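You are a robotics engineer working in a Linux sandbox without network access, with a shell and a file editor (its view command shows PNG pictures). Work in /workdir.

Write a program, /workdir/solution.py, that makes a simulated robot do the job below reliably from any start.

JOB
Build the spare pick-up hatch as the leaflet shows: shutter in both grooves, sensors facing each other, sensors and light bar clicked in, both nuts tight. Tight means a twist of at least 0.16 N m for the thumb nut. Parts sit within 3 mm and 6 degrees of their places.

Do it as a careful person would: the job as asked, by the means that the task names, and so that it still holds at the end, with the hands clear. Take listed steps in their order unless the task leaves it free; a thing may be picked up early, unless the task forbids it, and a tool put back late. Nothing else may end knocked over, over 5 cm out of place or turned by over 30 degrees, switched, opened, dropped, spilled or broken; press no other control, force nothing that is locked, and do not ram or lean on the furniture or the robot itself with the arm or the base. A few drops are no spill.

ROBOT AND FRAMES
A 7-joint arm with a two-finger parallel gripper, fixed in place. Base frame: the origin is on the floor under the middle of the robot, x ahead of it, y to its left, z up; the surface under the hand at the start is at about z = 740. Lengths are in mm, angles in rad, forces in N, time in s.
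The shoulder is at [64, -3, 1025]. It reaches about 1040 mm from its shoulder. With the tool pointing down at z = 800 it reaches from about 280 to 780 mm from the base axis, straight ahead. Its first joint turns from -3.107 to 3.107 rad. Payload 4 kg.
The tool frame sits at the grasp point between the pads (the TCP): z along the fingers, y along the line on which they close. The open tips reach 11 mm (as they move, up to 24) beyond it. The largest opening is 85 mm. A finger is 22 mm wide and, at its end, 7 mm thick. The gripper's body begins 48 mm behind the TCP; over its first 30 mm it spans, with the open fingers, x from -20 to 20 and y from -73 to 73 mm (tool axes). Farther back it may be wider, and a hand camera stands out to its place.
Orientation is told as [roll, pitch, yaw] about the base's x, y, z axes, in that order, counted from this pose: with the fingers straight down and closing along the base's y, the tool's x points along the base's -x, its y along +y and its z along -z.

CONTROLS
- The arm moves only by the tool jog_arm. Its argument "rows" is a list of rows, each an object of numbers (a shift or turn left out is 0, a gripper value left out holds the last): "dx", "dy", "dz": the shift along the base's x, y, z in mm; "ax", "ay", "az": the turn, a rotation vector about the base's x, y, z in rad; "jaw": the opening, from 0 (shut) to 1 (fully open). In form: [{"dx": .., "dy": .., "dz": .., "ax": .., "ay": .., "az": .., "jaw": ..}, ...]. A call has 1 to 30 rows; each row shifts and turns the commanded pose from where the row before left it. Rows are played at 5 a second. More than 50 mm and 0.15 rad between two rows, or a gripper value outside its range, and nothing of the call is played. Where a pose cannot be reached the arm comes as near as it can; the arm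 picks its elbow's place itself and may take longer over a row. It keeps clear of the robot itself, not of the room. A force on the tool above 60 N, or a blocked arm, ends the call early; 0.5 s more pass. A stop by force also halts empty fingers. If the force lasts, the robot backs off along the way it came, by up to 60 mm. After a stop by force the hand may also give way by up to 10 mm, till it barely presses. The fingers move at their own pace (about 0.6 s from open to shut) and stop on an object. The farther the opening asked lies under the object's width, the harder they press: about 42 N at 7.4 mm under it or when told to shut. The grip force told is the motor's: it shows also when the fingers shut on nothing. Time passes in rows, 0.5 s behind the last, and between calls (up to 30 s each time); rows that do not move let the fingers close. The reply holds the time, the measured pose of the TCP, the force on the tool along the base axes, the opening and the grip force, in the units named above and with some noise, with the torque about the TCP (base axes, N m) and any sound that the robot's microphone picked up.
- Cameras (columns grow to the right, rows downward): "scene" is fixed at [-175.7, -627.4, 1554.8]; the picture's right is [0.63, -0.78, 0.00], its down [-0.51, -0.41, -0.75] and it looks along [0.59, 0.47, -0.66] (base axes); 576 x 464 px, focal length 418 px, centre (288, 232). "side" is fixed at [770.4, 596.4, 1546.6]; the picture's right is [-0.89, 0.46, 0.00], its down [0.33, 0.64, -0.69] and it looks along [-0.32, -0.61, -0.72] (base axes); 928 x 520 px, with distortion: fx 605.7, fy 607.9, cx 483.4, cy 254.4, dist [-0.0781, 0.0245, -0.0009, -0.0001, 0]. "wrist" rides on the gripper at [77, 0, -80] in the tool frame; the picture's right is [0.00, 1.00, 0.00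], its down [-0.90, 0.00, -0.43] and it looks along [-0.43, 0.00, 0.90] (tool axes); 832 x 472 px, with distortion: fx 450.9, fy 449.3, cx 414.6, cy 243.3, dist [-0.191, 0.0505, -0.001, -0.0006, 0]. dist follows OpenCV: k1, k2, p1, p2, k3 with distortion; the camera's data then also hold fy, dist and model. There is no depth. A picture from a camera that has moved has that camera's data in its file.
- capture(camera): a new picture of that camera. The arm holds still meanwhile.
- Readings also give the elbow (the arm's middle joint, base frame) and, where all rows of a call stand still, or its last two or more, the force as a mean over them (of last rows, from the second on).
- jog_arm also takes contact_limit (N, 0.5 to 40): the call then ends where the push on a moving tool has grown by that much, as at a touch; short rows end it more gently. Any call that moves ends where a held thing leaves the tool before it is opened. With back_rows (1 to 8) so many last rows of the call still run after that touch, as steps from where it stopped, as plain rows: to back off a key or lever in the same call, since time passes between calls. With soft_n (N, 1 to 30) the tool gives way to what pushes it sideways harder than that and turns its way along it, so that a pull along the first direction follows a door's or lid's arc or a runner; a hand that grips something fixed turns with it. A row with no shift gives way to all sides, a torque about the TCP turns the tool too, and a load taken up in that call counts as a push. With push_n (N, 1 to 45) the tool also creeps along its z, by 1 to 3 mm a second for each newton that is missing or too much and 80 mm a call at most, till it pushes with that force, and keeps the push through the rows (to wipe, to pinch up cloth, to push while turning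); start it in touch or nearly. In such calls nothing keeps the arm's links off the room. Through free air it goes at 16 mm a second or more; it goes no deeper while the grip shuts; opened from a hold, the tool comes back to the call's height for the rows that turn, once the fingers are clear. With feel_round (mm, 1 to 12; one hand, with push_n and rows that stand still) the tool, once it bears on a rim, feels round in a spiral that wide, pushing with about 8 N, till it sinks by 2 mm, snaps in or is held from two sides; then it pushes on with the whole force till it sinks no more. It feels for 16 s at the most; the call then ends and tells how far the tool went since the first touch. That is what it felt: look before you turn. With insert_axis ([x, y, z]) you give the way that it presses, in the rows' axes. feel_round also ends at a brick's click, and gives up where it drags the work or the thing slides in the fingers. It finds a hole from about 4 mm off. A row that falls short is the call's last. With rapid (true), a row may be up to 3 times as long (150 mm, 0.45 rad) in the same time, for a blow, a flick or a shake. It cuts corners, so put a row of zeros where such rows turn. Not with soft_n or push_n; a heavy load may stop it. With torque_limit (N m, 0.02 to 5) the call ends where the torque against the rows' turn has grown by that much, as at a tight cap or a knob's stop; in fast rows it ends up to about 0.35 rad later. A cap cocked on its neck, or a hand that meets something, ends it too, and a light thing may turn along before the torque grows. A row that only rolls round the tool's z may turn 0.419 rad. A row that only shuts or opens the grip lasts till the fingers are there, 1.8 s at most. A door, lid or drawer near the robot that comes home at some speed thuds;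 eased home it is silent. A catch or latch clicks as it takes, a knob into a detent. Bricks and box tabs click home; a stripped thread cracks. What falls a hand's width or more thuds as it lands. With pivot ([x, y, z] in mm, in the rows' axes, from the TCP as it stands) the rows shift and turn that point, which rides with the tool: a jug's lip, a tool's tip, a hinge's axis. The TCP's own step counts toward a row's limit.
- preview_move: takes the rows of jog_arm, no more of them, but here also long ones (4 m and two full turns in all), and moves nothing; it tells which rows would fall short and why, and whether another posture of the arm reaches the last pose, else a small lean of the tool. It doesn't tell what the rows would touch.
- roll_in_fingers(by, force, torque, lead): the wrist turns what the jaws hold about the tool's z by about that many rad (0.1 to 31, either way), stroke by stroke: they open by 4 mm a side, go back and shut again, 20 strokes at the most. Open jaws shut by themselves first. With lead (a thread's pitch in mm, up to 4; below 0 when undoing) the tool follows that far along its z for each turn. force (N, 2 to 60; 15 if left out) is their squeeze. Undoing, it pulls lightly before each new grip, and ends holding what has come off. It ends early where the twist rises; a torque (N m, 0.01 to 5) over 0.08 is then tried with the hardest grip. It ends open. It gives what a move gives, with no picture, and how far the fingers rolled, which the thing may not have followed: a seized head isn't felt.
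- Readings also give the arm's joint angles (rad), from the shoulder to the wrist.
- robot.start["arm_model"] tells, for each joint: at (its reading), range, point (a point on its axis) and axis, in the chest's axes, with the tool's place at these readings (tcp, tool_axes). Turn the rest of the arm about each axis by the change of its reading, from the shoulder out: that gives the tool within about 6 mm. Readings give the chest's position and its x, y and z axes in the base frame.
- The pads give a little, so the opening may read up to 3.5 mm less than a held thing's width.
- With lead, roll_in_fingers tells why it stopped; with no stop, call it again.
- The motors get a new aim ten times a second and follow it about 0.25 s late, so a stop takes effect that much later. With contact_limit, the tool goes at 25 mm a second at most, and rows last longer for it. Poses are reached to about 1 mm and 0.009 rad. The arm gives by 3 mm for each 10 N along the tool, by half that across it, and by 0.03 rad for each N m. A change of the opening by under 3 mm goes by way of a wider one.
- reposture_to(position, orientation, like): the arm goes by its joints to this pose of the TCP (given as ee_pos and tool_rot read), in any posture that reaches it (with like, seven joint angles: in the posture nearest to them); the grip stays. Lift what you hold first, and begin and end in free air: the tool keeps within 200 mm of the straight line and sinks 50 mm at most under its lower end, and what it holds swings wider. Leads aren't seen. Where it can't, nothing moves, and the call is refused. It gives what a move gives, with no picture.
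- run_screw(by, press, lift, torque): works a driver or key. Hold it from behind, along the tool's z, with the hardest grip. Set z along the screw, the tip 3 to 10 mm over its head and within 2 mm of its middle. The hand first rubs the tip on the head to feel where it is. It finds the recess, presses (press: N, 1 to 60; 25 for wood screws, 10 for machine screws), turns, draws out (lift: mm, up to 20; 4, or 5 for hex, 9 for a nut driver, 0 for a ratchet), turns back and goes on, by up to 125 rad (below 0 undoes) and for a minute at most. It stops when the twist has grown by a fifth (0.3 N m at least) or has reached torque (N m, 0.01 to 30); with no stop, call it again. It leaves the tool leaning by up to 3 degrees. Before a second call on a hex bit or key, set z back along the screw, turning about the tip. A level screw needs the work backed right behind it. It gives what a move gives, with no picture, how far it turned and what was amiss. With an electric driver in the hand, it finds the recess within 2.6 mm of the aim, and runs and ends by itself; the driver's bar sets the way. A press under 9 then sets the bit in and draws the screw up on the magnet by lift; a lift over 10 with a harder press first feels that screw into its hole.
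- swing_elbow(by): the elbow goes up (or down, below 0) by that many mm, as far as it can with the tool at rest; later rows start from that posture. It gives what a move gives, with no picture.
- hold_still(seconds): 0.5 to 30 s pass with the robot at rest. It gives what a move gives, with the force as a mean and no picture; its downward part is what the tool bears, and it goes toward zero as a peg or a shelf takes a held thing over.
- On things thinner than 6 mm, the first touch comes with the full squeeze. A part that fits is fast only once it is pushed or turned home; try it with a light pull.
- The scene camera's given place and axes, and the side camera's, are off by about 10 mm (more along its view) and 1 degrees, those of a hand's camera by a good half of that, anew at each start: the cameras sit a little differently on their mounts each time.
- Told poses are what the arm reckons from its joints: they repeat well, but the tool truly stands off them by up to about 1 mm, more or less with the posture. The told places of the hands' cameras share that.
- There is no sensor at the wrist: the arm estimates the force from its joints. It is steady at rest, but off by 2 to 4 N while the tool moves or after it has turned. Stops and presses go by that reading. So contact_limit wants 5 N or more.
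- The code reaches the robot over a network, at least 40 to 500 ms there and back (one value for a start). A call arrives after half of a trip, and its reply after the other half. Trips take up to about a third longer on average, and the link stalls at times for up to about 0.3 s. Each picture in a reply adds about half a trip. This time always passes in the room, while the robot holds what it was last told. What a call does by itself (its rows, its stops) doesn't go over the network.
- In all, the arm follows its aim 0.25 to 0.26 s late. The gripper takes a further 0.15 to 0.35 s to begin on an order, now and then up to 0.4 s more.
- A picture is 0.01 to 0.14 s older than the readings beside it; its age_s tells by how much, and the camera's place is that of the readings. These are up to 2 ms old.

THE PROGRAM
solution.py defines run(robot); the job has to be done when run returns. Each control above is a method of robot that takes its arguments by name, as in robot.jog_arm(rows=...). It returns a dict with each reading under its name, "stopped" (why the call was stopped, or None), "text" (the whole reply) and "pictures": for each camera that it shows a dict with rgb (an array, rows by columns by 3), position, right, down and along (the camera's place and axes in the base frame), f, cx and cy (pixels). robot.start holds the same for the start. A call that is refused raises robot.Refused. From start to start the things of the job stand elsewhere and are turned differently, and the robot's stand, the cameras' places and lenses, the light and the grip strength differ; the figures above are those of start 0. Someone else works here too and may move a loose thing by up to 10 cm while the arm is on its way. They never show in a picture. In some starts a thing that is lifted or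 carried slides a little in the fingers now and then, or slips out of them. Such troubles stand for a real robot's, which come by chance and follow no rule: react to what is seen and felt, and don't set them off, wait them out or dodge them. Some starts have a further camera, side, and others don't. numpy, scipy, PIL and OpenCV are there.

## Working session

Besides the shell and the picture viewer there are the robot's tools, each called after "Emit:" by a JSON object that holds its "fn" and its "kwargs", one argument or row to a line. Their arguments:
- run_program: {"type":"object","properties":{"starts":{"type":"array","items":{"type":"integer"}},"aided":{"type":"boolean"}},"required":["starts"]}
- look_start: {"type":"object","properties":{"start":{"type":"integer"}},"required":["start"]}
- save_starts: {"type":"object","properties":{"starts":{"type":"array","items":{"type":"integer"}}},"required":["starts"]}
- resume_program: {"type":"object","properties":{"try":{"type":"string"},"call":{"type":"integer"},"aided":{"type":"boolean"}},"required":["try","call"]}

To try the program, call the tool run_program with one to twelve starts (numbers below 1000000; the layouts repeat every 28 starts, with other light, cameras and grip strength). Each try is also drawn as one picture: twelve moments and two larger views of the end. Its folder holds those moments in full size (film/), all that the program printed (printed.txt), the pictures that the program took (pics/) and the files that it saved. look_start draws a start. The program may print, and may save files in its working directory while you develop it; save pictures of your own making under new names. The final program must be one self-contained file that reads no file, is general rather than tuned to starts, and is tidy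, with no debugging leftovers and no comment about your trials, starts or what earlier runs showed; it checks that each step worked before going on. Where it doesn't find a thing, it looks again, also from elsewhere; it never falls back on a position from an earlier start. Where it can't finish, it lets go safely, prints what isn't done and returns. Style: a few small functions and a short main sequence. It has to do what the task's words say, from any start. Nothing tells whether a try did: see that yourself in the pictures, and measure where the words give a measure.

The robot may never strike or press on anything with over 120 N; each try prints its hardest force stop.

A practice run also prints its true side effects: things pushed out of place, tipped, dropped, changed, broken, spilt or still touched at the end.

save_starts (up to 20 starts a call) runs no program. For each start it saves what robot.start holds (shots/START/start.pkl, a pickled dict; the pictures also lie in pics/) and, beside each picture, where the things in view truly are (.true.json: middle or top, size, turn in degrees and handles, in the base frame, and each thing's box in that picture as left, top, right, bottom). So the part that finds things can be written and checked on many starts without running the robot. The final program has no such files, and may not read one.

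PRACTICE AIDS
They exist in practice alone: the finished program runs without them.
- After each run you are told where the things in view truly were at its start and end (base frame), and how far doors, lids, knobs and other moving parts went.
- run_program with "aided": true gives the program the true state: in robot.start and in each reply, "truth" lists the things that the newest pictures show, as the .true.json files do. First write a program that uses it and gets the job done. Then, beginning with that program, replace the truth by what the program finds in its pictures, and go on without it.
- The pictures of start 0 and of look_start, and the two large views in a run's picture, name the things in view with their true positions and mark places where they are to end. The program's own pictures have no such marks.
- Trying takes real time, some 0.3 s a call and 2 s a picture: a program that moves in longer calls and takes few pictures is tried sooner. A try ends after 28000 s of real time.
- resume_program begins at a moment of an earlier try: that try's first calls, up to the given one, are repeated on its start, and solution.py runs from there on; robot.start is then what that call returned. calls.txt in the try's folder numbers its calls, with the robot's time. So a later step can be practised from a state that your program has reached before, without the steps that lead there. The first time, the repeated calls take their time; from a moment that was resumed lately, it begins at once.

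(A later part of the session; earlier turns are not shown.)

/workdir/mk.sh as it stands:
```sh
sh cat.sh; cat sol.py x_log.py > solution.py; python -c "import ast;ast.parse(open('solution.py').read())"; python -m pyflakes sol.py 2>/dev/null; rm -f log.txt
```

```bash
cd /workdir; cat src/e_arm.py src/f_plan.py
```

```text
# ---------------------------------------------------------------- arm

SHOULDER = np.array([60.0, 0.0, 1025.0])
UPPER_ARM, FOREARM, HAND = 420.8, 314.4, 309.5
NEAREST, FARTHEST = 255.0, 727.0
DOWN = np.diag([-1.0, 1.0, -1.0, 1.0])
OUTWARD = flat(yaw=PI) @ DOWN
UP = np.array([0.0, 0.0, 1.0])


def wrist_state(tool):
    """The wrist's distance from the shoulder, its bend and its twist, with the elbow up."""
    axis, to_wrist = tool[:3, 2], tool[:3, 3] - HAND * tool[:3, 2] - SHOULDER
    span = norm(to_wrist)
    ahead = to_wrist / span
    above = (UP - ahead * ahead[2]) / norm(UP - ahead * ahead[2])
    droop = np.arccos(np.clip((FOREARM ** 2 + span ** 2 - UPPER_ARM ** 2) / (2 * FOREARM * span), -1, 1))
    forearm = ahead * np.cos(droop) - above * np.sin(droop)
    level = forearm - axis * (forearm @ axis)
    return span, np.arccos(forearm @ axis), np.arctan2(level @ tool[:3, 1], level @ tool[:3, 0])


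def in_reach(tool, twist_limit=2.8):
    span, bend, twist = wrist_state(tool)
    return NEAREST <= span <= FARTHEST and 0.15 < bend <= 1.98 and abs(twist) <= twist_limit


def leaned_into_reach(tool):
    """The pose, with the tool leaning about the TCP by as little as the arm's reach asks for."""
    for _ in range(150):
        span, bend, _ = wrist_state(tool)
        if NEAREST <= span <= FARTHEST and bend <= 1.98:
            break
        axis = np.cross(tool[:3, 2], tool[:3, 3] - SHOULDER)
        tool = turned(tool, axis / norm(axis) * (-0.008 if span < NEAREST else 0.008))
    return tool


def to_polar(tool):
    """Radius, bearing, height, twist and lean (two values) of a tool pose, as seen from the shoulder."""
    x, y, _ = tool[:3, 3] - SHOULDER
    bearing = np.arctan2(y, x)
    local = flat(yaw=-bearing) @ tool
    axis = np.cross(-UP, local[:3, 2])
    lean = axis * np.arccos(np.clip(-local[2, 2], -1, 1)) / (norm(axis) + 1e-12)
    upright, joint = pose(turn=-lean) @ local, wrist_state(tool)[2]
    twist = joint + wrap(np.arctan2(upright[1, 0], upright[0, 0]) - joint)
    return np.array([np.hypot(x, y), bearing, tool[2, 3], twist, lean[0], lean[1]])


def from_polar(radius, bearing, height, twist=0.0, lean_x=0.0, lean_y=0.0):
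    return flat(*SHOULDER[:2], 0, bearing) @ pose((radius, 0, height), (lean_x, lean_y, 0)) @ flat(yaw=twist) @ OUTWARD


def eased(count):
    return (1 - np.cos(np.linspace(0, PI, int(count) + 1)[1:])) / 2


def straight(a, b, pace=28.0):
    """Poses along the straight line from a to b, about `pace` mm apart."""
    step = step_between(a, b)
    count = np.ceil(max(norm(step[:3]) / pace, norm(step[3:]) / 0.085, 1))
    return [turned(pose(share * step[:3]) @ a, share * step[3:]) for share in eased(count)]


def swing(a, b, bow=0):
    """Poses round the shoulder from polar place a to b, bowed inward, on which the wrist keeps off its end stop."""
    step, inward = b - a, bow * np.eye(6)[0]
    length = norm([abs(step[0]) + 2 * bow, step[1] * max(a[0], b[0]), step[2]])
    count = np.ceil(max(length / 28, (abs(step[1] + step[3]) + norm(step[4:])) / 0.085, 1))
    return [leaned_into_reach(from_polar(*(a + share * step - np.sin(PI * share) * inward))) for share in eased(count)]


class Arm:
    """The robot, with its measured pose, its commanded pose (aim), the wrist's twist and the fingers' gap."""

    def __init__(self, robot):
        self.robot, self.offsets, self.sounds = robot, [], []
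        self.note(robot.start, anew=True)

    def note(self, reply, anew=False):
        self.reply, self.gap, self.twist = reply, reply['finger_gap'], reply['joint angles'][6]
        self.sounds += re.findall(r'\w+', ' '.join(re.findall(r'heard:(.*)', reply['text'])))
        self.pose = pose(reply['ee_pos'], Rotation.from_euler('xyz', reply['tool_rot']).as_rotvec()) @ DOWN
        if self.offsets:
            self.pose[:3, 3] += np.median(self.offsets, axis=0)
        if anew or reply['stopped']:
            self.aim = self.pose
        return reply

    def clicked(self):
        """Whether a catch was heard to take, and not to let go again."""
        return [sound for sound in self.sounds if sound in ('snap', 'pop')][-1:] == ['snap']

    def is_cramped(self):
        """Whether the last move fell short with a joint at its end."""
        return 'at its end' in self.reply['text']

    def look(self):
        view = View(self.robot.capture(camera='wrist')['pictures']['wrist'], self.gap)
        self.offsets.append(view.tool[:3, 3] - self.reply['ee_pos'])
        self.pose = view.tool
        return view

    def play(self, poses, **options):
        """Runs through the poses; returns why it stopped early, or None."""
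        rows = []
        for goal in poses:
            step = step_between(self.aim, goal)
            count = int(np.ceil(max(norm(step[:3]) / 49, norm(step[3:]) / 0.148, 1)))
            rows += [dict(zip(('dx', 'dy', 'dz', 'ax', 'ay', 'az'), map(float, step / count)))] * count
            self.aim = goal
        for first in range(0, len(rows), 30):
            self.note(self.robot.jog_arm(rows=rows[first:first + 30], **options))
            if self.reply['stopped'] or self.is_cramped():
                break
        return self.reply['stopped']

    def glide(self, poses):
        """Moves through free air. Half of the miss at the end is made up for in the next move."""
        stopped = self.play(poses)
        miss = step_between(self.aim, self.pose)
        if stopped or norm(miss[:3]) > 8 or norm(miss[3:]) > 0.05:
            self.aim = self.pose
            raise Failed(stopped or 'the arm did not get where it was sent')
        self.aim = turned(pose(miss[:3] / 2) @ self.aim, miss[3:] / 2)

    def move(self, goal, pace=28.0):
        self.glide(straight(self.aim, goal, pace))

    def feel_to(self, goal, force, pace=1.5):
        """Moves straight on until the goal or a touch; returns whether it touched."""
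        step = step_between(self.aim, goal)
        shares = np.linspace(0, 1, int(norm(step[:3]) / pace) + 2)[1:]
        return bool(self.play([turned(pose(s * step[:3]) @ self.aim, s * step[3:]) for s in shares], contact_limit=force))

    def pull(self, shift):
        """Draws a heavy thing along, making up for how the arm gives, and then takes the strain off."""
        goal = self.pose[:2, 3] + shift[:2]
        for sink in (2, 1, 0):
            if self.play(straight(self.aim, flat(*(goal - self.pose[:2, 3]), -sink) @ self.aim, 3)):
                raise Failed(self.reply['stopped'])
        self.play(straight(self.aim, self.pose, 4))

    def feel_round(self, radius):
        """Presses down and feels round for the hole."""
        self.note(self.robot.jog_arm(rows=[{}] * 3, push_n=9, feel_round=radius, insert_axis=[0, 0, -1]), anew=True)

    def roll(self, angle, torque):
        """Turns what the fingers hold on a thread; returns how far, and whether the torque was reached."""
        text = self.note(self.robot.roll_in_fingers(by=angle, force=20, torque=torque, lead=float(np.sign(angle))), anew=True)['text']
        return abs(float(re.search(r'fingers rolled: (\S+)', text)[1])), 'torque asked for' in text

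    def open_to(self, gap):
        self.note(self.robot.jog_arm(rows=[{'jaw': float(np.clip(gap / 85, 0, 1))}, {}]))

    def unwind(self, goal):
        """Goes to the pose by the joints, into the plain elbow-up posture."""
        _, bearing, _, twist, _, _ = to_polar(goal)
        angles = Rotation.from_matrix((goal @ DOWN)[:3, :3]).as_euler('xyz')
        self.note(self.robot.reposture_to(position=goal[:3, 3].tolist(), orientation=angles.tolist(),
                                          like=[float(bearing), 0.3, 0, 1.5, 0, 1.3, float(twist)]), anew=True)


# ---------------------------------------------------------------- planning

WIDEST, OVERHANG, GYRATION, STROKE = 73, 80, 120, 13


class Site:
    """The ground that the things have been seen to cover. No wall stands within OVERHANG of it, or near the robot."""

    def __init__(self):
        self.spots, self.home = np.zeros((0, 2)), ring(*SHOULDER, 460)[::50, :2]
        self.area = self.air = ConvexHull(self.home).equations

    def extend(self, things):
        self.spots = np.vstack([self.spots] + [thing.skin[:, :2] for thing in things])
        self.area, self.air = (ConvexHull(spots).equations for spots in (self.spots, np.vstack([self.spots, self.home])))

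    def covers(self, points):
        return (points[:, :2] @ self.area[:, :2].T + self.area[:, 2]).max(axis=1) <= 0

    def overhang(self, thing):
        return (thing.skin[:, :2] @ self.air[:, :2].T + self.air[:, 2]).max()


def room(tool, gap, things, enough=40.0):
    return min([enough] + [distance(hand_at(tool, gap), thing, enough) for thing in things])


def span_to_nuts(sill):
    return max(wrist_state(raised(sill @ seats[0] @ DOWN, 47))[0] for seats in NUTS.seats)


def dragged(at, peg, shift):
    """Where a plate comes to lie when it is drawn along the table by a peg; peg and shift are in its own frame."""
    lever = np.cross(UP, peg) / GYRATION
    turn = lever @ shift / (1 + lever @ lever)
    return at @ flat(*(shift - turn * lever), turn / GYRATION)


class Grip:
    """A way to hold a part, as poses of the tool in the part's frame.

    It is laid out in a frame on the part's footing, along whose y the fingers close.
    The hand comes in at `approach`, which may be rolled, so that the part seems wider by `skew`.
    The pads then square the part to `tool`.
    """

    def __init__(self, shape, frame, tips, offset, pitch, roll, spare):
        _, self.width, height = shape.size(frame)
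        self.opening, self.skew = min(85, self.width + spare), (height - tips) * abs(roll)
        bite = min(16, (height - tips) / 2)
        level = pose((offset, 0, 0), (0, pitch, 0)) @ OUTWARD @ flat(z=bite - tip_reach(self.width))
        tool, pinch = raised(level, tips - self.lowest(level)), flat(offset, 0, tips + bite)
        approach = pinch @ pose(turn=(roll, 0, 0)) @ inv(pinch) @ tool
        lift = max(0, 2 - self.lowest(approach))
        self.tool, self.approach, self.pinch = frame @ raised(tool, lift), frame @ raised(approach, lift), frame @ pinch

    def lowest(self, tool):
        return min(hand_at(tool, gap).lowest for gap in (self.width, self.opening))


def building_grips(kind):
    """(cost, arguments of a Grip) for the grips with which a part can be built in: at its middle, lest it swivel."""
    pitches = np.radians([0] if kind is NUTS else range(-40, 41, 5))
    for turn, pitch, spare in product(kind.turns, pitches, (24, 12)):
        yield 30 * abs(pitch) + (24 - spare) / 4, (flat(yaw=turn), kind.tips, 0, pitch, 0, spare)


def carrying_grips(part, face):
    """The same for the grips with which it can be set down on a face: its footing or a neighbour of that."""
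    for turn, spare in product(EIGHTHS[::2], (24, 12)):
        frame = part.footing @ flat(yaw=turn)
        length, width, height = part.shape.size(frame)
        tips, (along, across, same) = max(2.5, height - 30), np.round(face[:3, 2] @ frame[:3, :3])
        if width > WIDEST or across or same < 0:
            continue
        if same:
            shares = (0, -0.12, 0.12, -0.25, 0.25, -0.35, 0.35) if length > 40 else [0]
            for share, pitch, roll, shallow in product(shares, range(-40, 41, 10), (0, -5, 5, -10, 10, -15, 15, -25, 25), (0, 3, 6)):
                cost = abs(share) * length / 10 + abs(pitch) / 2 + 2 * abs(roll) + 3 * shallow + (24 - spare) / 4
                yield cost, (frame, tips + shallow, share * length, *np.radians((pitch, roll)), spare)
        for angle in () if same else np.radians((45, 35, 55)):
            corner = min(16, (height - tips) / 2) * np.sin(angle) + 11 * np.cos(angle)
            offset = max(2.5, length - 30) + corner - length / 2
            yield 30 * abs(angle - PI / 4) + (24 - spare) / 4, (frame, tips, along * offset, along * angle, 0, spare)


def cheapest_first(part, options):
    return ((cost, Grip(part.shape, *arguments)) for cost, arguments in sorted(options, key=lambda option: option[0]))


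def next_faces(part):
    """The faces on which a part may be set down next on its way to standing upright, the best first."""
    foot, *sides, _ = part.shape.faces
    if part.upright or part.askew:
        return [part.footing]
    if any(carrying_grips(part, foot)):
        return [foot, part.footing]
    return [face for face in sides if face is not part.footing and any(carrying_grips(part, face))] + [part.footing]


class Planner:
    """Chooses grips and places for a part among the other things on the table."""

    def __init__(self, others, table, site):
        self.others, self.table, self.site = others, table, site

    def room_at(self, tool, gap, rise=35):
        """Room round the hand at this pose and, less a growing margin, on its way up; none where it is out of reach."""
        hand, reached = hand_at(tool, gap), in_reach(tool) and in_reach(raised(tool, rise))
        if not reached or hand.lowest < self.table + 1 or self.site.overhang(hand) > OVERHANG:
            return 0
        least = 12
        for height, margin in ((0, 0), (15, 0), (40, 2), (80, 5), (130, 8), (190, 8)):
            if least > 0:
                least = room(leaned_into_reach(raised(tool, height)), gap, self.others, least + margin) - margin
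        return least

    def can_put(self, grip, goal, rise):
        return self.room_at(goal @ grip.tool, grip.width + 11, rise) > 1.5

    def best(self, part, options, goals, rise=35):
        """The best grip with which the part can be taken and put at one of the goals, and that goal."""
        best = np.inf, None, None
        for cost, grip in cheapest_first(part, options):
            if cost > best[0]:
                break
            take = part.pose @ grip.approach
            at_take = self.room_at(take, grip.opening)
            for goal in goals if at_take > 1.5 else ():
                total = cost + 24 / at_take - 2 + max(abs(wrist_state(tool)[2]) for tool in (take, goal @ grip.tool)) ** 2 / 4
                if total < best[0] and self.can_put(grip, goal, rise):
                    best = total, grip, goal
        return best[1:]

    def building(self, part, goals):
        ready = part.upright and not part.askew
        return self.best(part, building_grips(part.kind) if ready else (), goals, part.kind.entry + 12)

    def places(self, part, face):
        """Poses at which the part has room to lie on that face among the things, the handiest first."""
        points = np.mgrid[-200:900:30, -900:900:30].reshape(2, -1).T
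        points = points[self.site.covers(points)]
        effort = norm(points - part.pose[:2, 3], axis=1) + 2 * np.abs(norm(points - SHOULDER[:2], axis=1) - 450)
        for (x, y), yaw in product(points[np.argsort(effort)], EIGHTHS):
            trial = Thing(part.shape, flat(x, y, self.table, yaw) @ inv(face))
            core = 0.65 * trial.skin + 0.35 * trial.skin.mean(axis=0)
            if self.site.covers(core).all() and all(distance(trial, other, 25) >= 25 for other in self.others):
                yield trial.pose

    def onward_grips(self, part, face, goals):
        """A few grips with which the part, once it lies on that face, can be built in or turned on."""
        lying = Thing(part.shape, inv(face))
        if not lying.upright:
            return [grip for _, grip in cheapest_first(part, carrying_grips(lying, next_faces(lying)[0]))]
        grips = (grip for _, grip in cheapest_first(part, building_grips(part.kind)))
        return list(islice((grip for grip in grips if any(self.can_put(grip, goal, part.kind.entry + 12) for goal in goals)), 32))

    def carrying(self, part, goals):
        """A grip, and a place on the table that is a step nearer to building the part in; or None."""
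        for face in next_faces(part):
            onward = self.onward_grips(part, face, goals)
            places = (place for place in islice(self.places(part, face), 400)
                      if any(self.room_at(place @ grip.tool, grip.opening) > 3 for grip in onward))
            grip, place = self.best(part, carrying_grips(part, face), list(islice(places, 30)))
            if grip:
                return grip, place
        return None

    def drag(self, span, base, *riders):
        """The first stroke of the drag that gains the most reach: a peg's pose and shift in the base's frame, and a grip."""
        pegs, options = PEGS if base.kind is BASE else PINS, []
        for peg, yaw, length in product(pegs, np.radians(range(0, 360, 15)), range(5, 61, 5)):
            at = flat(*peg, PLATE, yaw)
            end = dragged(base.pose, at[:3, 3], length * at[:3, 0])
            gone = np.abs(step_between(base.home, end))
            if norm(gone[:2]) < 43 and gone[5] < 0.42:
                options.append((4 * max(span(end), FARTHEST - 4) + norm(gone[:2]) + length / 10, at, length, end))
        for _, at, length, end in sorted(options, key=lambda option: option[0]):
            moved = [Thing(thing.shape, end @ inv(base.pose) @ thing.pose) for thing in (base, *riders)]
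            if span(end) < span(base.pose) and all(distance(moved[0], other, 8) >= 8 for other in self.others):
                before, after = (Planner(self.others + list(things), self.table, self.site) for things in ((base, *riders), moved))
                grip = before.best(Thing(PEG.shape, base.pose @ at), building_grips(PEG), [base.pose @ at])[0]
                if grip and after.can_put(grip, base.pose @ at @ flat(length), 35):
                    return at, min(length, STROKE) * at[:3, 0], grip
        raise Failed(f'there is no way to draw the {base.kind.name} nearer')
```

```bash
cd /workdir; cat src/g_bench.py src/h_find.py
```

```text
# ---------------------------------------------------------------- handling

class Bench:
    """The arm and the things on the table.

    For the part in the hand (held) it keeps the grip, the tool's pose at which it was taken,
    how it looked then (gripped), its present pose in the tool's frame (hold), the poses
    into which it is likely to fall, and how often it has missed its seat.
    """

    def __init__(self, robot):
        self.arm, self.things, self.table, self.bearing = Arm(robot), [], 740.0, 0.0
        self.site, self.likely, self.misses = Site(), [], 0
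        self.sill = self.held = self.grip = self.taken = self.gripped = self.hold = None

    def others(self, *things):
        return [other for other in self.things if other not in things]

    def loose(self, kind):
        return [thing for thing in self.things if thing.kind is kind]

    def planner(self, *things):
        return Planner(self.others(*things), self.table, self.site)

    def moving(self, tool):
        """The hand and what it holds, at that pose of the tool."""
        return [hand_at(tool, self.arm.gap)] + ([Thing(self.held.shape, tool @ self.hold)] if self.held else [])

    def overhang(self, tool):
        return max(OVERHANG, *map(self.site.overhang, self.moving(tool)))

    def is_clear(self, tool, margin=24):
        return all(body.lowest > self.table + 15 and distance(body, thing, margin) >= margin
                   for body in self.moving(tool) for thing in self.others(self.held))

    def travel(self, goal):
        """Rises as far as needed, swings over the things and away from the walls, and comes down on the goal."""
        start, end = to_polar(self.arm.aim), to_polar(goal)
        start[3] = self.arm.twist + wrap(start[3] - self.arm.twist)
        bow = min((0, 40, 80, 130), key=lambda bow: max(map(self.overhang, swing(start, end, bow))) + bow / 10)
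        for height in np.arange(max(start[2], end[2], self.table + 100), 1300, 20):
            up, over = (np.r_[place[:2], height, place[3:]] for place in (start, end))
            if all(map(self.is_clear, [leaned_into_reach(from_polar(*up)), *swing(up, over, bow)])):
                return self.arm.glide(swing(start, up) + swing(up, over, bow) + swing(over, end))
        raise Failed('there is no free way')

    def refit(self, thing, view, spread=ON_TABLE, spans=(14, 14, 0, 0, 0, 0.12), doubt=0.0):
        """Corrects the thing's pose by the view; returns the share of its edges that were met."""
        others, moved = self.others(thing), copy(thing)
        support = fit(thing, [view], spread, others, (3, 2))
        for share in (1, 0.4):
            scan(moved, view, share * np.array(spans), others)
        rival = fit(moved, [view], spread, others, (2.5, 2))
        if rival > support + doubt:
            thing.pose, support = moved.pose, rival
        return support

    def refit_sill(self, view):
        self.sill.pose = levelled(self.sill.pose, self.table)
        if self.refit(self.sill, view, (0.7, 0.7, 0.2, 0.0015, 0.0015, 0.005), (10, 10, 0, 0, 0, 0.04), 0.15) < 0.45:
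            raise Lost('the sill is not where it was', self.sill)

    def hover(self, tool, peek):
        """A free pose above that of the tool, upright if it may be, and shifted by the peek to one side or the other."""
        plumb = turned(tool, np.cross(tool[:3, 2], -UP))
        for height, side in product((60, 110, 160) if any(peek) else [60], SIDES):
            hover = leaned_into_reach(raised(plumb @ flat(peek[0], side * peek[1]), height))
            if self.is_clear(hover, 12) and self.overhang(hover) < OVERHANG + 10:
                return hover
        return leaned_into_reach(raised(tool, 60))

    def look_at(self, part, tool):
        """Corrects the part's pose from above the tool pose with which it is to be taken.

        A long part is seen from aside and from beyond its end. Where that can't be, it isn't shifted lengthwise.
        """
        end, is_long = part.shape.high[0], part.shape in (PANE, HEAD, LIGHT)
        self.travel(self.hover(tool, (min(end - 45, 95), 22) if is_long else (0, 0)))
        view = self.arm.look()
        end_is_seen = not is_long or abs((inv(part.pose) @ view.camera)[0, 3]) > end
        support = self.refit(part, view, leeway(part), (14 * end_is_seen, 14, 0, 0, 0, 0.12), 0.03)
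        twin = Thing(part.shape, part.pose @ flat(yaw=PI))
        if part.upright and part.shape in (SENSOR, GUIDE) and fit(twin, [view], ON_TABLE, self.others(part), (2, 2)) > max(support + 0.05, 0.6):
            part.pose = twin.pose
            raise Failed('it faces the other way')
        if support < 0.55:
            raise Lost('it is not where it was seen', part)

    def reach_for(self, part, tool):
        """Brings the open fingers down round the part, and shuts them."""
        if norm(step_between(self.arm.aim, tool)[3:]) > 0.25:
            self.travel(leaned_into_reach(raised(tool, 60)))
        self.arm.move(raised(tool, 25))
        if self.arm.feel_to(tool, 10, 4):
            raise Lost('the fingers met something', part)
        self.arm.open_to(0)

    def take(self, part, grip):
        arm = self.arm
        arm.open_to(grip.opening)
        self.look_at(part, part.pose @ grip.approach)
        self.taken, up = part.pose @ grip.approach, (part.pose @ part.footing)[:3, 2]
        self.likely = [] if part.askew or not part.upright else [part.pose]
        self.reach_for(part, self.taken)
        if not self.spans(grip.width, grip.skew):
            raise Lost('the fingers missed it', part)
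        slack = (inv(self.taken) @ arm.pose)[:3, 3] * (1, 0, 1)
        self.held, self.grip, self.hold = part, grip, inv(grip.tool @ flat(*slack))
        self.memorise_hold()
        arm.move(pose(35 * up) @ self.taken, 10)

    def memorise_hold(self):
        """Notes how the part looks in the shut fingers while it still stands on the table."""
        part, view = self.held, self.arm.look()
        part.pose = view.tool @ self.hold
        support = fit(part, [view], (1, 0.1, 0.2, 0.001, 0.002, 0.001), self.others(part), (4, 2), self.grip.pinch)
        self.hold = inv(view.tool) @ part.pose
        self.gripped = Thing(as_seen(part, view, self.others(part)), self.hold)
        return support

    def spans(self, width, skew=0):
        return -4.5 < self.arm.gap - width < 4.5 + skew

    def check_grip(self):
        """Gives the part up as lost if the fingers' gap tells that it has left the hand."""
        if self.held and not self.spans(self.grip.width, self.grip.skew):
            part, self.held = self.held, None
            part.pose = self.arm.pose @ self.hold
            raise Lost('it has slipped out of the fingers', part)

    def check_hold(self):
        """Measures how the part has slid and turned since it was gripped; returns the view."""
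        self.check_grip()
        view = self.arm.look()
        self.hold = track(self.gripped, self.hold, view, self.others(self.held), self.grip.pinch)
        self.held.pose = view.tool @ self.hold
        return view

    def line_up(self, seat, height):
        """Brings the held part to that height over its seat, by what the camera shows of both."""
        for _ in range(3):
            view = self.check_hold()
            self.refit_sill(view)
            goal = raised(self.sill.pose @ seat, height) @ inv(self.hold)
            miss = step_between(view.tool, goal)
            self.arm.move(goal, 4)
            if norm(miss[:2]) < 3 and norm(miss[3:]) < 0.02:
                break

    def height_over(self, seat):
        """How high the held part's higher end is over its seat."""
        ends = np.outer(SIDES, (self.held.shape.high[0], 0, 0))
        return apply(inv(self.sill.pose @ seat) @ self.arm.pose @ self.hold, ends)[:, 2].max()

    def lower(self, seat, height):
        """Lowers the held part straight down, until that height over its seat or a touch."""
        drop = self.height_over(seat) - height
        self.arm.feel_to(raised(self.arm.aim, -max(drop, 0)), 8, 1.5 if drop < 30 else 4)
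        self.check_hold()
        return self.height_over(seat)

    def release(self):
        """Opens the fingers a little, if they press on anything, and rises."""
        if self.held:
            self.held.pose, self.held = self.arm.pose @ self.hold, None
        if self.arm.reply['grip_force'] > 3:
            self.arm.open_to(self.arm.gap + 11)
        self.arm.move(leaned_into_reach(raised(self.arm.pose, 50)), 10)

    def set_down(self, tool):
        """Puts the held part down where the tool has about that pose."""
        self.travel(leaned_into_reach(raised(tool, 45)))
        self.arm.move(raised(tool, 35))
        self.arm.feel_to(raised(tool, -4), 8, 2)
        if self.held.kind is GUIDES and self.arm.pose[2, 3] > tool[2, 3] + 12:
            self.arm.feel_round(3)
            self.arm.feel_to(raised(self.arm.aim, tool[2, 3] - 4 - self.arm.aim[2, 3]), 8, 2)
        self.check_grip()
        self.release()

    def join(self, part):
        """From now on the part counts as a piece of the sill."""
        at = inv(self.sill.pose) @ part.pose
        self.sill.shape = self.sill.shape.joined(part.shape, flat(*at[:3, 3]) if part.kind is NUTS else at)
        self.things, self.likely, self.misses = self.others(part), [], 0

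# ---------------------------------------------------------------- finding the things

RADII = (540, 440, 630)


def lookout(bench, radius, bearing):
    """The tool's pose with which the camera looks down on that place, as steeply as the walls allow."""
    for back in range(0, 300, 20):
        eye = flat(*SHOULDER[:2], 0, bearing) @ pose((radius - back, 0, 1180), (0, -back / 440, 0))
        tool = leaned_into_reach(eye @ flat(yaw=PI / 2) @ OUTWARD @ flat(yaw=PI / 2) @ inv(TOLD_MOUNT))
        if bench.overhang(tool) <= OVERHANG:
            break
    return tool


def views_from(bench, radius, bearings):
    views = []
    for bearing in bearings:
        bench.travel(lookout(bench, radius, bearing))
        views.append(bench.arm.look())
    return views


def sweep(bench, radius):
    """Views of the whole table, from an arc round the shoulder."""
    return views_from(bench, radius, bench.bearing + np.radians(np.arange(-64, 65, 16)))


def whole_table(bench, views, known=()):
    arc = [from_polar(radius, bench.bearing + np.radians(angle), 0)[:2, 3]
           for radius, half in ((200, 80), (820, 72), (1120, 40)) for angle in range(-half, half + 1, 8)]
    return Survey(views, bench.table, np.min(arc, axis=0), np.max(arc, axis=0), known)


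def work_bearing(robot):
    """The direction of the work, as the scene camera's aim tells it."""
    scene = robot.start['pictures'].get('scene') or robot.capture(camera='scene')['pictures']['scene']
    eye, along = np.array(scene['position']), np.array(scene['along'])
    x, y, _ = eye + along * (740 - eye[2]) / along[2] - SHOULDER
    return min(np.arctan2(y, x), np.radians(38))


def find_sill(bench, views):
    """Finds the sill, and by it the camera's mount and the table's height."""
    sill = whole_table(bench, views).find(BASE.sample(), [])
    if sill:
        calibrate(sorted(views, key=lambda view: norm((view.camera - sill.pose)[:2, 3]))[:3], sill)
        sill.pose = levelled(sill.pose, sill.pose[2, 3])
        bench.sill, bench.things, bench.table = sill, [sill], sill.pose[2, 3]


def find_board(bench, views):
    """The parts board lies under the two guides, and the shutter stands in its clips behind them."""
    a, b = (guide.pose for guide in bench.loose(GUIDES))
    x, y = (a + b)[:2, 0]
    board = Thing(BOARD, flat(*(a + b)[:2, 3] / 2, bench.table, np.arctan2(x, -y)) @ flat(0, 31), HOLDER)
    pane = Thing(PANE, board.pose @ flat(0, 32, 12), SHUTTER)
    supports = fit(board, views, ON_TABLE, bench.things + [pane]), fit(pane, views, IN_CLIPS, bench.things)
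    if min(supports) > 0.5:
        bench.things += [board, pane]


def missing(bench):
    """The kinds of which a piece has not been found yet, the large ones first."""
    kinds = sorted([PAPER, *PARTS], key=lambda kind: -np.prod(kind.shape.high - kind.shape.low))
    return [kind for kind in kinds for _ in range(max(1, len(kind.seats)) - len(bench.loose(kind)))]


def survey(bench):
    """Calibrates the camera and finds the things, from further arcs if one is not enough."""
    arm, views = bench.arm, []
    bench.bearing = work_bearing(arm.robot)
    arm.open_to(85)
    arm.move(leaned_into_reach(raised(arm.aim, max(0, 1100 - arm.aim[2, 3]))))
    arm.unwind(lookout(bench, 440, bench.bearing))
    for radius in RADII:
        views += sweep(bench, radius)
        if not bench.sill:
            View.mount = match_pads(views[-1])
            calibrate(views)
            find_sill(bench, views)
        table = whole_table(bench, views)
        for kind in [kind for kind in missing(bench) if bench.sill and kind is not SHUTTER]:
            bench.things += filter(None, [table.find(kind.sample(), bench.things)])
            if kind is GUIDES and len(bench.loose(GUIDES)) == 2:
                find_board(bench, views)
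        if bench.sill:
            bench.site.extend(bench.things)
        if not missing(bench):
            break
    if SHUTTER in missing(bench):
        raise Failed('the sill or the parts board is not to be seen')


def survey_round(bench, spot, half):
    """A survey of the square round that spot. The fingers hide the lower bearings, so the views lean that way."""
    radius, bearing = to_polar(flat(*spot) @ OUTWARD)[:2]
    radius, views = np.clip(radius, 440, 590), []
    for farther, aside in ((40, -0.9), (-50, -0.35), (40, 0.2)):
        views += views_from(bench, radius + farther, [bearing + aside * half / radius])
    return Survey(views, bench.table, spot - half, spot + half, bench.things)


def searches(bench, near):
    """Surveys of the table: round that pose, if there is one, and then all over it."""
    if near is not None:
        yield survey_round(bench, near[:2, 3], 280)
    for radius in RADII:
        yield whole_table(bench, sweep(bench, radius), bench.things)


def find_again(bench, lost):
    """Looks for a thing that has been moved or dropped, or was never seen. A find is checked in fresh views."""
    known = bench.things = bench.others(lost)
    bench.arm.open_to(85)
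    for table in searches(bench, lost.pose):
        is_part = lost is not bench.sill
        found = table.confirm(lost, bench.likely if is_part else (), known)
        guess = None if found else table.find(lost, known, fallen=is_part)
        if guess:
            found = survey_round(bench, guess.skin[:, :2].mean(axis=0), 200).find(lost, known, fallen=is_part)
        if found:
            lost.pose, lost.askew, bench.things = found.pose, found.askew, known + [lost]
            bench.site.extend([lost])
            return lost
    raise Failed(f'no {lost.kind.name} is to be seen')
```

```bash
cd /workdir; cat src/i_job.py; cat x_log.py; cat t8.py; cat lg.sh; cat ed.py
```

```text
# ---------------------------------------------------------------- the job

NUDGES = 1.3 * np.array([(1, 0), (-1, 0), (0, 1), (0, -1)])
TIGHT = 0.22


def draw_near(bench, span, base, *riders):
    """Draws the sill or the parts board by its pegs, until the arm's span for the work on it is within reach."""
    for _ in range(8):
        if span(base.pose) <= FARTHEST:
            return
        peg, shift, grip = bench.planner(base, *riders).drag(span, base, *riders)
        bench.arm.open_to(grip.opening)
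        bench.look_at(base, base.pose @ peg @ grip.tool)
        bench.reach_for(base, base.pose @ peg @ grip.tool)
        if not bench.spans(grip.width):
            raise Lost('the fingers missed the peg', base)
        bench.arm.pull(base.pose[:3, :3] @ shift)
        move = dragged(base.pose, peg[:3, 3], shift) @ inv(base.pose)
        for thing in (base, *riders):
            thing.pose = move @ thing.pose
        bench.release()
        if bench.refit(base, bench.arm.look()) < 0.45:
            raise Lost('it has not followed the fingers', base)
    raise Failed(f'the {base.kind.name} does not come near enough')


def draw_shutter_near(bench, pane, goals):
    board = bench.loose(HOLDER)[0]
    grips = bench.planner(pane).onward_grips(pane, pane.footing, goals)
    tools = [inv(board.pose) @ raised(pane.pose @ grip.tool, 35) for grip in grips]
    draw_near(bench, lambda at: min((wrist_state(at @ tool)[0] for tool in tools), default=np.inf), board, pane)


def lay_elsewhere(bench, part, goals):
    """Lays the part where it is better to take, or turns it towards standing upright. Tells whether there was a way."""
    plan = bench.planner(part).carrying(part, goals)
    if plan:
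        (grip, place), unsure = plan, part.askew or not part.upright
        bench.take(part, grip)
        bench.set_down(place @ inv(bench.hold))
        part.pose, bench.likely = place, []
        if unsure:
            find_again(bench, part)
    return bool(plan)


def make_handy(bench, part, goals):
    """Lays the part elsewhere or, if it is hemmed in, one of the loose parts beside it."""
    if lay_elsewhere(bench, part, goals):
        return
    for other in sorted(bench.others(part), key=lambda other: distance(part, other)):
        if distance(part, other) < 25 and other.kind.seats and other.kind is not SHUTTER:
            if lay_elsewhere(bench, other, [bench.sill.pose @ seat for seat in other.kind.seats[-1]]):
                return
    raise Lost('there is no way to take it', part)


def pick(bench, part, seats):
    """Takes the part with a grip in which it can be built in; returns the seat that suits this grip."""
    for _ in range(2 if part.kind is SHUTTER else 7):
        goals = [bench.sill.pose @ seat for seat in seats]
        grip, goal = bench.planner(part).building(part, goals)
        if grip:
            bench.take(part, grip)
            return inv(bench.sill.pose) @ goal
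        (draw_shutter_near if part.kind is SHUTTER else make_handy)(bench, part, goals)
    raise Failed('no grip leads to its place')


def sinks_to(bench, seat, height, slack):
    """Lowers the held part, feeling round where it catches; tells whether it got down to that height."""
    if bench.lower(seat, height - 3) > height + slack and bench.held.kind.feels and not bench.arm.clicked():
        bench.arm.feel_round(3)
        bench.lower(seat, height - 3)
    return bench.height_over(seat) <= height + slack or bench.arm.clicked()


def insert(bench, seat):
    kind = bench.held.kind
    bench.travel(raised(bench.sill.pose @ seat, kind.entry + 9) @ inv(bench.hold))
    bench.arm.sounds.clear()
    bench.likely += [] if kind is NUTS else [bench.sill.pose @ seat]
    for again in (0, 1, 1):
        bench.line_up(flat(*again * NUDGES[bench.misses % len(NUDGES)]) @ seat, kind.entry + 5)
        if (kind.entry < 20 or sinks_to(bench, seat, kind.entry - 11, 1)) and sinks_to(bench, seat, 0, kind.slack):
            return
        bench.misses += again
        bench.arm.move(raised(bench.arm.aim, max(5, kind.entry + 8 - bench.height_over(seat))), 8)
    raise Failed('it does not go into its place')


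def press_home(bench, part, tool):
    """Presses on the part's top with the shut fingertips until it has clicked in."""
    arm, top = bench.arm, tool.copy()
    top[:3, 3] = apply(part.pose, (0, 0, part.shape.high[2])) - tip_reach(0) * tool[:3, 2]
    arm.open_to(0)
    for force in (15, 25):
        arm.move(raised(top, 12))
        arm.feel_to(raised(top, -12), force)
        arm.move(raised(top, 12), 10)
        if arm.clicked():
            return bench.release()
    raise Lost('it has not clicked in', part)


def tighten(bench):
    """Turns the nut down until it is tight. One that jams on the way is taken off again."""
    arm, turned_by, tight = bench.arm, 0, False
    while not tight and turned_by < 60:
        angle, tight = arm.roll(31, TIGHT)
        turned_by += max(angle, 3)
    if tight and turned_by > 20:
        return
    for _ in range(3 if tight else 0):
        if not bench.spans(bench.grip.width):
            arm.roll(-31, 2 * TIGHT)
    raise Failed('it does not get tight')


def is_seated(bench, part, seats):
    misses = [step_between(bench.sill.pose @ seat, part.pose) for seat in seats]
    return any(norm(miss[:3]) < 2.8 and norm(miss[3:]) < 0.09 for miss in misses)


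def build_in(bench, part, seats):
    """Takes the part, sets it into its seat, fastens it, and sees that it is there."""
    seat = pick(bench, part, seats)
    insert(bench, seat)
    tool = bench.arm.pose
    if part.kind is NUTS:
        tighten(bench)
    bench.release()
    part.pose = bench.sill.pose @ seat
    if part.kind.clicks:
        press_home(bench, part, tool)
    view = bench.arm.look()
    bench.refit_sill(view)
    part.pose = bench.sill.pose @ seat
    support = bench.refit(part, view, (0.7, 0.7, 0.3, 0.003, 0.003, 0.01), (3, 3, 0, 0, 0, 0.02), 0.05)
    if not is_fastened(part.kind) and (support < 0.55 or not is_seated(bench, part, seats)):
        raise Lost('it does not sit in its place', part)


def is_fastened(kind):
    return kind.clicks or kind is NUTS


def add_part(bench, kind, seats):
    part = bench.loose(kind)[0] if bench.loose(kind) else find_again(bench, kind.sample())
    if is_fastened(kind) or not is_seated(bench, part, seats):
        build_in(bench, part, seats)
    bench.join(part)


def recover(bench, trouble):
    """Frees the arm, puts back what is still in the hand, and finds again what has been lost."""
    if bench.arm.is_cramped() and bench.is_clear(bench.arm.pose, 12):
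        bench.arm.unwind(leaned_into_reach(raised(bench.arm.pose, 120)))
    try:
        bench.check_grip()
        if bench.held:
            trouble = Lost('it has been put back', bench.held)
            bench.set_down(bench.taken)
        else:
            bench.release()
    except Lost as slip:
        trouble = slip
        bench.release()
    if isinstance(trouble, Lost):
        find_again(bench, trouble.thing)


def persist(bench, name, step, *arguments):
    """Does a step, and begins it again where something goes wrong."""
    for _ in range(6):
        try:
            return step(bench, *arguments)
        except Failed as trouble:
            print(f'{name}: {trouble}')
            recover(bench, trouble)
    raise Failed(f'the {name} could not be put in its place')


def run(robot):
    bench = Bench(robot)
    steps = [(kind, seats) for kind in PARTS for seats in kind.seats]
    try:
        survey(bench)
        persist(bench, 'sill', draw_near, span_to_nuts, bench.sill)
        while steps:
            persist(bench, steps[0][0].name, add_part, *steps[0])
            steps.pop(0)
        print('The hatch is built.')
    except (Failed, robot.Refused) as trouble:
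        print(f'Stopped: {trouble}. Not built in: ' + ', '.join(kind.name for kind, _ in steps))
    with suppress(Failed, robot.Refused):
        recover(bench, None)


import time as _time
np.set_printoptions(precision=2,suppress=True,linewidth=200)
_STD=('time','ee_pos','tool_rot','wrist_force','ft_torque','finger_gap','grip_force','joint angles','elbow','chest position','chest axes','truth','mean force')
class Logged:
    def __init__(s,robot,verbose=False): s.r=robot; s.n=0; s.start=robot.start; s.Refused=robot.Refused; s.verbose=verbose; s.last=[]; s.pics=0; s.t0=_time.time(); s.t=0
    def __getattr__(s,name):
        f=getattr(s.r,name)
        def call(**kw):
            r=f(**kw); s.n+=1; s.t=r.get('time',s.t)
            if name=='capture': s.pics+=1; s.last=r.get('truth',[]); return r
            _print(s.n,name[:4],len(kw.get('rows',[])),r.get('time'),r.get('ee_pos'),'F',r.get('wrist_force'),'gap',r.get('finger_gap'),r.get('grip_force'),'J',r.get('joint angles'),file=_ALL,flush=True)
            extra=[l.split('; the commanded')[0].replace('the force on the tool changed by as much as was asked','touch') for l in r['text'].split('\n') if l.split(':')[0] not in _STD and not l.startswith('joints allow')]
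            if s.verbose or (extra and not(len(extra)==1 and extra[0].endswith('touch'))):
                k={a:b for a,b in kw.items() if a not in('rows','position','orientation','like')}
                log(f'   #{s.n}',name[:4],len(kw.get('rows',[])),k if k else '',r.get('time'),r.get('ee_pos'),'F',r.get('wrist_force'),'T',r.get('ft_torque'),'gap',r.get('finger_gap'),r.get('grip_force'),*extra)
            return r
        return call
_LOG=open('log.txt','w'); _ALL=open('all.txt','w')
_print=print
def log(*a): _print(*a,file=_LOG,flush=True)
def print(*a): log('!!',*a); _print(*a)
def show(T): return np.r_[T[:3,3],Rotation.from_matrix(T[:3,:3]).as_rotvec()*1000].round(1)
def nm(t): return t.kind.name if t.kind else 'board'
import pickle as _pk
_REC=open('fits.pkl','wb')
_TN={'beam sender':'sender','beam receiver':'receiver','shutter pane':'shutter','hatch sill':'sill','shutter pane':'shutter'}
_SEATED=[]
def _truth(self,thing,view):
    r=self.arm.robot; mid=apply(thing.pose,(thing.shape.low+thing.shape.high)/2+(1.5*(thing.shape is SENSOR),0,0))
    T=sorted([t for t in r.last if _TN.get(t['name'],t['name'])==nm(thing)],key=lambda t:norm(mid-t['centre']))[:1]
    return T,(['true-est',(view.tool[:3,:3].T@(T[0]['centre']-mid)).round(1),'tilt',T[0].get('tilt')] if T else [])
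def _rec(self,thing,view,old,s,T,what):
    held=thing is self.held
    _pk.dump(dict(call=self.arm.robot.n,what=what,name=nm(thing),held=held,old=old,new=thing.pose,support=s,gap=view.gap,mount=View.mount,others=[(nm(t),t.pose) for t in self.others(thing)],truth=T,seated=list(_SEATED),grip=self.grip.tool if held else None,pinch=self.grip.pinch if held else None),_REC); _REC.flush()
_joined=Shape.joined
def joined(self,other,at):
    _SEATED.append(([k.name for k in PARTS if k.shape is other][0],at)); log('  seated',show(at)); return _joined(self,other,at)
Shape.joined=joined
_look=Arm.look
def look(self): self.view=_look(self); return self.view
Arm.look=look
_refit=Bench.refit
def refit(self,thing,view,*a,**k):
    old=thing.pose; s=_refit(self,thing,view,*a,**k); T,tr=_truth(self,thing,view); _rec(self,thing,view,old,s,T,'refit')
    log(f'  #{self.arm.robot.n} fit',nm(thing),f'{s:.2f}',show(inv(old)@thing.pose),*tr); return s
Bench.refit=refit
_check=Bench.check_hold
def check_hold(self):
    view=out=_check(self); s=0; old=view.tool@self.gripped.pose; T,tr=_truth(self,self.held,view); _rec(self,self.held,view,old,s,T,'check'); p=self.grip.pinch
    log(f'  #{self.arm.robot.n} hold',show(inv(old@p)@self.held.pose@p)[[0,2,4]],*tr); return out
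Bench.check_hold=check_hold
_memo=Bench.memorise_hold
def memorise_hold(self):
    h=self.hold; s=_memo(self); view=self.arm.view; old=view.tool@h; T,tr=_truth(self,self.held,view); _rec(self,self.held,view,old,s,T,'memo'); p=self.grip.pinch
    log(f'  #{self.arm.robot.n} memo',f'{s:.2f}',len(self.gripped.shape.edges),show(inv(old@p)@self.held.pose@p)[[0,2,4]],*tr); return s
Bench.memorise_hold=memorise_hold
def _traced(owner,name,before=None,after=None):
    f=owner[name] if isinstance(owner,dict) else getattr(owner,name)
    def g(*a,**k):
        if before: before(*a,**k)
        r=f(*a,**k)
        if after: after(r,*a,**k)
        return r
    if isinstance(owner,dict): owner[name]=g
    else: setattr(owner,name,g)
def _things(b): log('things',[(nm(t),*t.pose[:2,3].round().astype(int).tolist(),round(np.degrees(np.arctan2(t.pose[1,0],t.pose[0,0])))) for t in b.things],'table',b.table,'mount',show(inv(TOLD_MOUNT)@View.mount))
_traced(globals(),'survey',after=lambda r,b:_things(b))
_traced(globals(),'find_again',after=lambda r,b,*a,**k:log('found again',nm(r),'call',b.arm.robot.n,show(r.pose),'up',r.footing[:3,2],'askew',r.askew,[(t['centre'],t.get('tilt'),t['foot_top_z']) for t in b.arm.robot.last if _TN.get(t['name'],t['name'])==nm(r)]))
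_traced(globals(),'build_in',before=lambda b,p,*a:log('==',nm(p),show(p.pose),'call',b.arm.robot.n,'t',b.arm.robot.t))
_traced(Planner,'carrying',after=lambda r,*a:log('  fetch to',r and show(r[1])))
_traced(Planner,'drag',after=lambda r,p,sp,s,*a:log('  shift',nm(s),r[0][:3,3],r[1],'gone',step_between(s.home,s.pose),'span',sp(s.pose)))
_traced(Bench,'take',before=lambda b,p,g:log('  take w',g.width,g.opening,'tool',g.tool[:3,3].round(1),'axis',g.approach[:3,2].round(2),'wrist',np.array(wrist_state(p.pose@g.approach))))
_traced(Bench,'lower',after=lambda r,b,seat,h,*a:log(f'  lower to {h}: {r:.1f}',show(inv(b.sill.pose@seat)@b.held.pose),'F',b.arm.reply['wrist_force']))
_run=run
def run(robot):
    robot=Logged(robot)
    try: _run(robot)
    except Exception:
        import traceback; log(traceback.format_exc()); _print(traceback.format_exc()[-300:])
    finally: log('wall',round(_time.time()-robot.t0),'sim',robot.t,'cpu',round(_time.process_time()),'calls',robot.n,'pics',robot.pics)
from dev import *
from sol import *
import sol,time,glob,sys,pickle
from tw import world
np.set_printoptions(precision=2,suppress=True,linewidth=200)
class FA: 
    def __init__(s): s.robot=None; s.aim=np.eye(4); s.aim[2,3]=1200; s.gap=85
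    def __getattr__(s,n): return lambda *a,**k:None
def sweeps(d):
    fs=sorted(glob.glob(f'runs/{d}/pics/*wrist.png'))[1:]; V=[]
    for f in fs[:27]:
        v=View(load_pic(f),85.3)
        if abs((v.tool@TOLD_MOUNT)[2,3]-1180)>5: break
        V.append(v)
    return [V[i:i+9] for i in range(0,len(V)-8,9)]
def offline(d):
    View.mount=TOLD_MOUNT; S=sweeps(d); W=world(int(d.split('start')[1])%28); t0=time.time()
    b=Bench.__new__(Bench); b.arm=FA(); b.things=[]; b.table=740.; b.sill=b.held=None; b.site=Site()
    c=S[0][4].camera; sol.work_bearing=lambda r:np.arctan2(c[1,3],c[0,3]-60); sol.leaned_into_reach=lambda t:t
    n=[0]
    def sw(b,r):
        n[0]+=1
        if n[0]>1: o.append('sweep for '+str([k.name for k in missing(b)]))
        if n[0]>len(S): raise Failed('no more')
        return S[n[0]-1]
    sol.sweep=sw
    o=[]
    try: survey(b)
    except Failed as e: o.append(str(e))
    for th in b.things:
        k=th.kind
        e=min([(norm((th.pose-w.pose)[:2,3]),np.degrees(step_between(th.pose,w.pose)[5])) for w in W if w.shape is th.shape and (th.shape is not SENSOR or w.kind is k)]+[(999,0)])
        bad=e[0]>4 or (abs(e[1])>4 and th.shape in(SILL,SENSOR,GUIDE))
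        o.append(f'{k.name.split()[-1]}:{e[0]:.1f}'+(f'!!({e[1]:.0f})' if bad and th.shape is not LEAFLET else ''))
    print(d,f'{time.time()-t0:.0f}s',f'{b.table:.1f}',*o,flush=True)
    pickle.dump([(t.kind.name,t.pose) for t in b.things],open(f'runs/{d}/found.pkl','wb'))
    return b,S,W
if __name__=='__main__':
    for d in sys.argv[1:]: offline(d)
# lg.sh run from-pattern [n] [width]
grep -v '^  File\|^    [a-z~^]\|^      *[~^a-z]' runs/$1/log.txt | sed -n "/$2/,\$p" | sed -e "s/{'contact_limit': \([0-9]*\)}/c\1/" -e "s/{'push_n.*}/FEEL/" -e "s/{'by.*}//" -e 's/ T \[[^]]*\]//' -e 's/  */ /g' | cut -c1-${4:-190} | head -${3:-80}
def sub(p,*pairs):
    s=open(p).read()
    for a,b in zip(pairs[::2],pairs[1::2]):
        assert s.count(a)==1,(p,a,s.count(a)); s=s.replace(a,b)
    open(p,'w').write(s)
```

```bash
cd /workdir; sh mk.sh; sh lg.sh 030_start81 things 30 400; timeout 500 python t8.py 030_start81; cat tw.py dev.py; ls runs | tail -40
```

```text
things [('sill', 465, 262, 123), ('leaflet', 889, 366, -44), ('head bar', 853, 182, 136), ('door guide', 237, 593, -128), ('door guide', 297, 527, -148), ('parts board', 286, 578, -48), ('shutter', 314, 603, -48), ('bay grid', 891, 24, 137), ('light bar', 693, 133, 71), ('cup rail', 806, 79, 42), ('cup rail', 766, -58, 20), ('sender', 237, 495, -45), ('receiver', 643, 413, -15), ('thumb nut', 292,
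== bay grid [ 891. 24.1 744.3 0.2 0.5 2399.8] call 40 t 71.8
 take w 56.0 80.0 tool [ 8.4 0. 28.3] axis [-0.5 0. -0.87] wrist [723.55 1.1 2.06]
 #44 fit bay grid 0.62 [ 6.6 -0.6 -0.3 0.1 -0.2 -9.6] true-est [-4.1 -0.4 5.3] tilt 0
 #48 jog_ 2 124.2 [879.1, 34.9, 774.5] F [-2.3, 1.9, 1.2] gap 5.9 32.0 stopped in row 2: the held thing left the tool
!! bay grid: the fingers missed it
found again bay grid call 64 [ 879. -0.3 744.4 0.2 0.2 2529.9] up [0. 0. 1.] askew False [([879.0, 1.0, 746.0], 0, [740.0, 752.0])]
== bay grid [ 879. -0.3 744.4 0.2 0.2 2529.9] call 64 t 165.7
 take w 56.0 80.0 tool [ 7.1 -0. 28.2] axis [-0.42 0. -0.91] wrist [711.14 1. -0.86]
 #68 fit bay grid 0.86 [ 0.9 -0.1 -0.7 0. 0.5 1.4] true-est [-0.8 -0.4 3.7] tilt 0
 #72 memo 0.63 2168 [-0.5 -0.2 0.3] true-est [-1.5 -0.6 3.2] tilt 0
 #75 hold [-0.1 0.1 -0.2] true-est [-0.9 1.1 4.1] tilt 0
 #75 fit sill 0.46 [-0.2 -0.6 -0.1 -0.3 -0.1 -0.2] true-est [-2.7 0.8 2.9] tilt 0
 #78 hold [-0. 0. -1.1] true-est [-1.1 1.1 3.8] tilt 2
 lower to -3: 2.2 [ 1.1 0.2 2.1 4.3 -1.2 -5. ] F [-1.4, 1.2, 0.4]
 #81 fit sill 0.52 [-0.1 -0.2 0.1 0.2 -0.1 -1.5] true-est [-2.9 1. 3. ] tilt 0
 #81 fit bay grid 0.92 [ 2.6 0.8 -0.4 0.2 2.6 1.3] true-est [-1. 1. 3.5] tilt 0
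 seated [ 2.6 -17.2 12.2 0.2 2.6 1.3]
== cup rail [806.1 79. 744.2 -0. 0.1 732.8] call 81 t 211.0
 take w 16.0 40.0 tool [-3.3 0. 30.2] axis [ 0.17 0. -0.98] wrist [706.99 1.19 0.71]
 #84 fit cup rail 0.63 [ 3.1 13.6 -0. -0. -0.1 3. ] true-est [ 0.9 -11.1 4.1] tilt 0
!! cup rail: the fingers missed it
found again cup rail call 102 [757.2 154.5 744.4 -0. 0. 758.1] up [0. 0. 1.] askew False [([756.0, 156.0, 747.0], 0, [740.0, 755.0]), ([767.0, -56.0, 747.0], 0, [740.0, 755.0])]
== cup rail [766.3 -57.6 744.1 -0. 0.1 341.6] call 102 t 264.2
 take w 16.0 40.0 tool [ 0. 0. 28.6] axis [ 0. 0. -1.] wrist [711. 1.35 0.42]
 #106 fit cup rail 0.87 [ 1.3 1.2 -0. -0. -0.1 -1.6] true-est [-0.1 -0. 4.6] tilt 0
 #110 memo 0.70 347 [0.4 0. 0. ] true-est [-0.1 -0.4 3.7] tilt 0
 #113 hold [ 0. -0. 0.1] true-est [-1.7 -0.3 5. ] tilt 0
 #113 fit sill 0.68 [-0.5 0.3 -0.3 -0. -0. 1.3] true-est [-0.7 -1.9 3.5] tilt 0
 #116 hold [ 0. -0. 0.1] true-est [-1.6 -0.1 3.8] tilt 0
030_start81 61s 743.1 sill:2.5 leaflet:999.0 bar:5.2!!(-180) guide:4.5!!(1) guide:4.5!!(1) board:3.5 shutter:4.2!!(1) grid:4.9!!(-0) bar:4.1!!(0) rail:4.3!!(1) rail:4.9!!(0) sender:3.4 receiver:4.9!!(3) nut:2.2 nut:4.4!!(91)
from sol import *
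from truth import truth
np.set_printoptions(precision=2,suppress=True,linewidth=200)
KINDS={k.name:k for k in PARTS}
NAMES={'beam sender':'sender','beam receiver':'receiver','shutter pane':'shutter'}
def from_truth(t):
    n=NAMES.get(t['name'],t['name']); x,y,_=t['centre']; yaw=np.radians(t['yaw'])+{'cup rail':PI/2,'receiver':PI}.get(n,0)
    at=flat(x,y,t['foot_top_z'][0],yaw)
    if n in('sender','receiver'): at=at@flat(-1.5)
    sh={'hatch sill':SILL,'parts board':BOARD,'hatch leaflet':LEAFLET}.get(n) or KINDS[n].shape
    th=Thing(sh,at,KINDS.get(n)); th.name=n; return th
def world(s):
    W=[from_truth(t) for t in truth(s)]
    if not any(t.shape is LEAFLET for t in W):
        sl=[t for t in W if t.shape is SILL][0]
        th=Thing(LEAFLET,flat(786,-290,740,np.radians(-88)) if sl.pose[1,3]<50 else flat(778,434,740,np.radians(-48))); th.name='leaflet?'
        if min(distance(th,t) for t in W)>20: W.append(th)
    if not any(t.shape is BOARD for t in W):
        p=[t for t in W if t.shape is PANE][0]; g=[t for t in W if t.shape is GUIDE]; a,b=g[0].pose,g[1].pose; x,y=(a+b)[:2,0]
        th=Thing(BOARD,flat(*(a+b)[:2,3]/2,740,np.arctan2(x,-y))@flat(0,31)); th.name='board?'; W.append(th)
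    return W
import glob,json,pickle,sys,os
import numpy as np, cv2
np.set_printoptions(precision=2,suppress=True,linewidth=200)
def load_pic(f):
    p=json.load(open(f[:-4]+'.json')); p={k:(np.array(v) if isinstance(v,list) else v) for k,v in p.items()}
    p['rgb']=cv2.imread(f)[...,::-1].copy(); return p
def bright(v,sc=2):
    a=np.clip((v.image[...,::-1]/np.percentile(v.image,99))**.8*250,0,255).astype('uint8')
    return cv2.resize(a,None,fx=sc,fy=sc,interpolation=cv2.INTER_CUBIC)
def dots(a,uv,sc=2,col=(0,255,0),r=12):
    for q in uv:
        if abs(q).max()<3000: cv2.circle(a,(int(((q[0]+.5)*sc-.5)*16),int(((q[1]+.5)*sc-.5)*16)),r,col,-1,cv2.LINE_AA,4)
    return a
def pic(run,call):
    C=[int(l.split()[0]) for l in open(f'runs/{run}/calls.txt') if 'capture' in l]
    F=[f for f in sorted(glob.glob(f'runs/{run}/pics/*.png')) if '/000_' not in f]
    return F[C.index(call)]
022_start24
022_start7
023_start24
024_start24
025_start1
025_start12
025_start17
025_start24
026_start1
026_start12
026_start2
026_start9
027_start32
027_start34
027_start36
027_start42
027_start43
027_start46
027_start47
027_start48
028_start33
028_start41
028_start50
028_start55
029_start0
029_start10
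029_start11
029_start16
029_start21
029_start25
029_start36
029_start47
030_start56
030_start66
030_start67
030_start72
030_start77
030_start79
030_start81
030_start82
```

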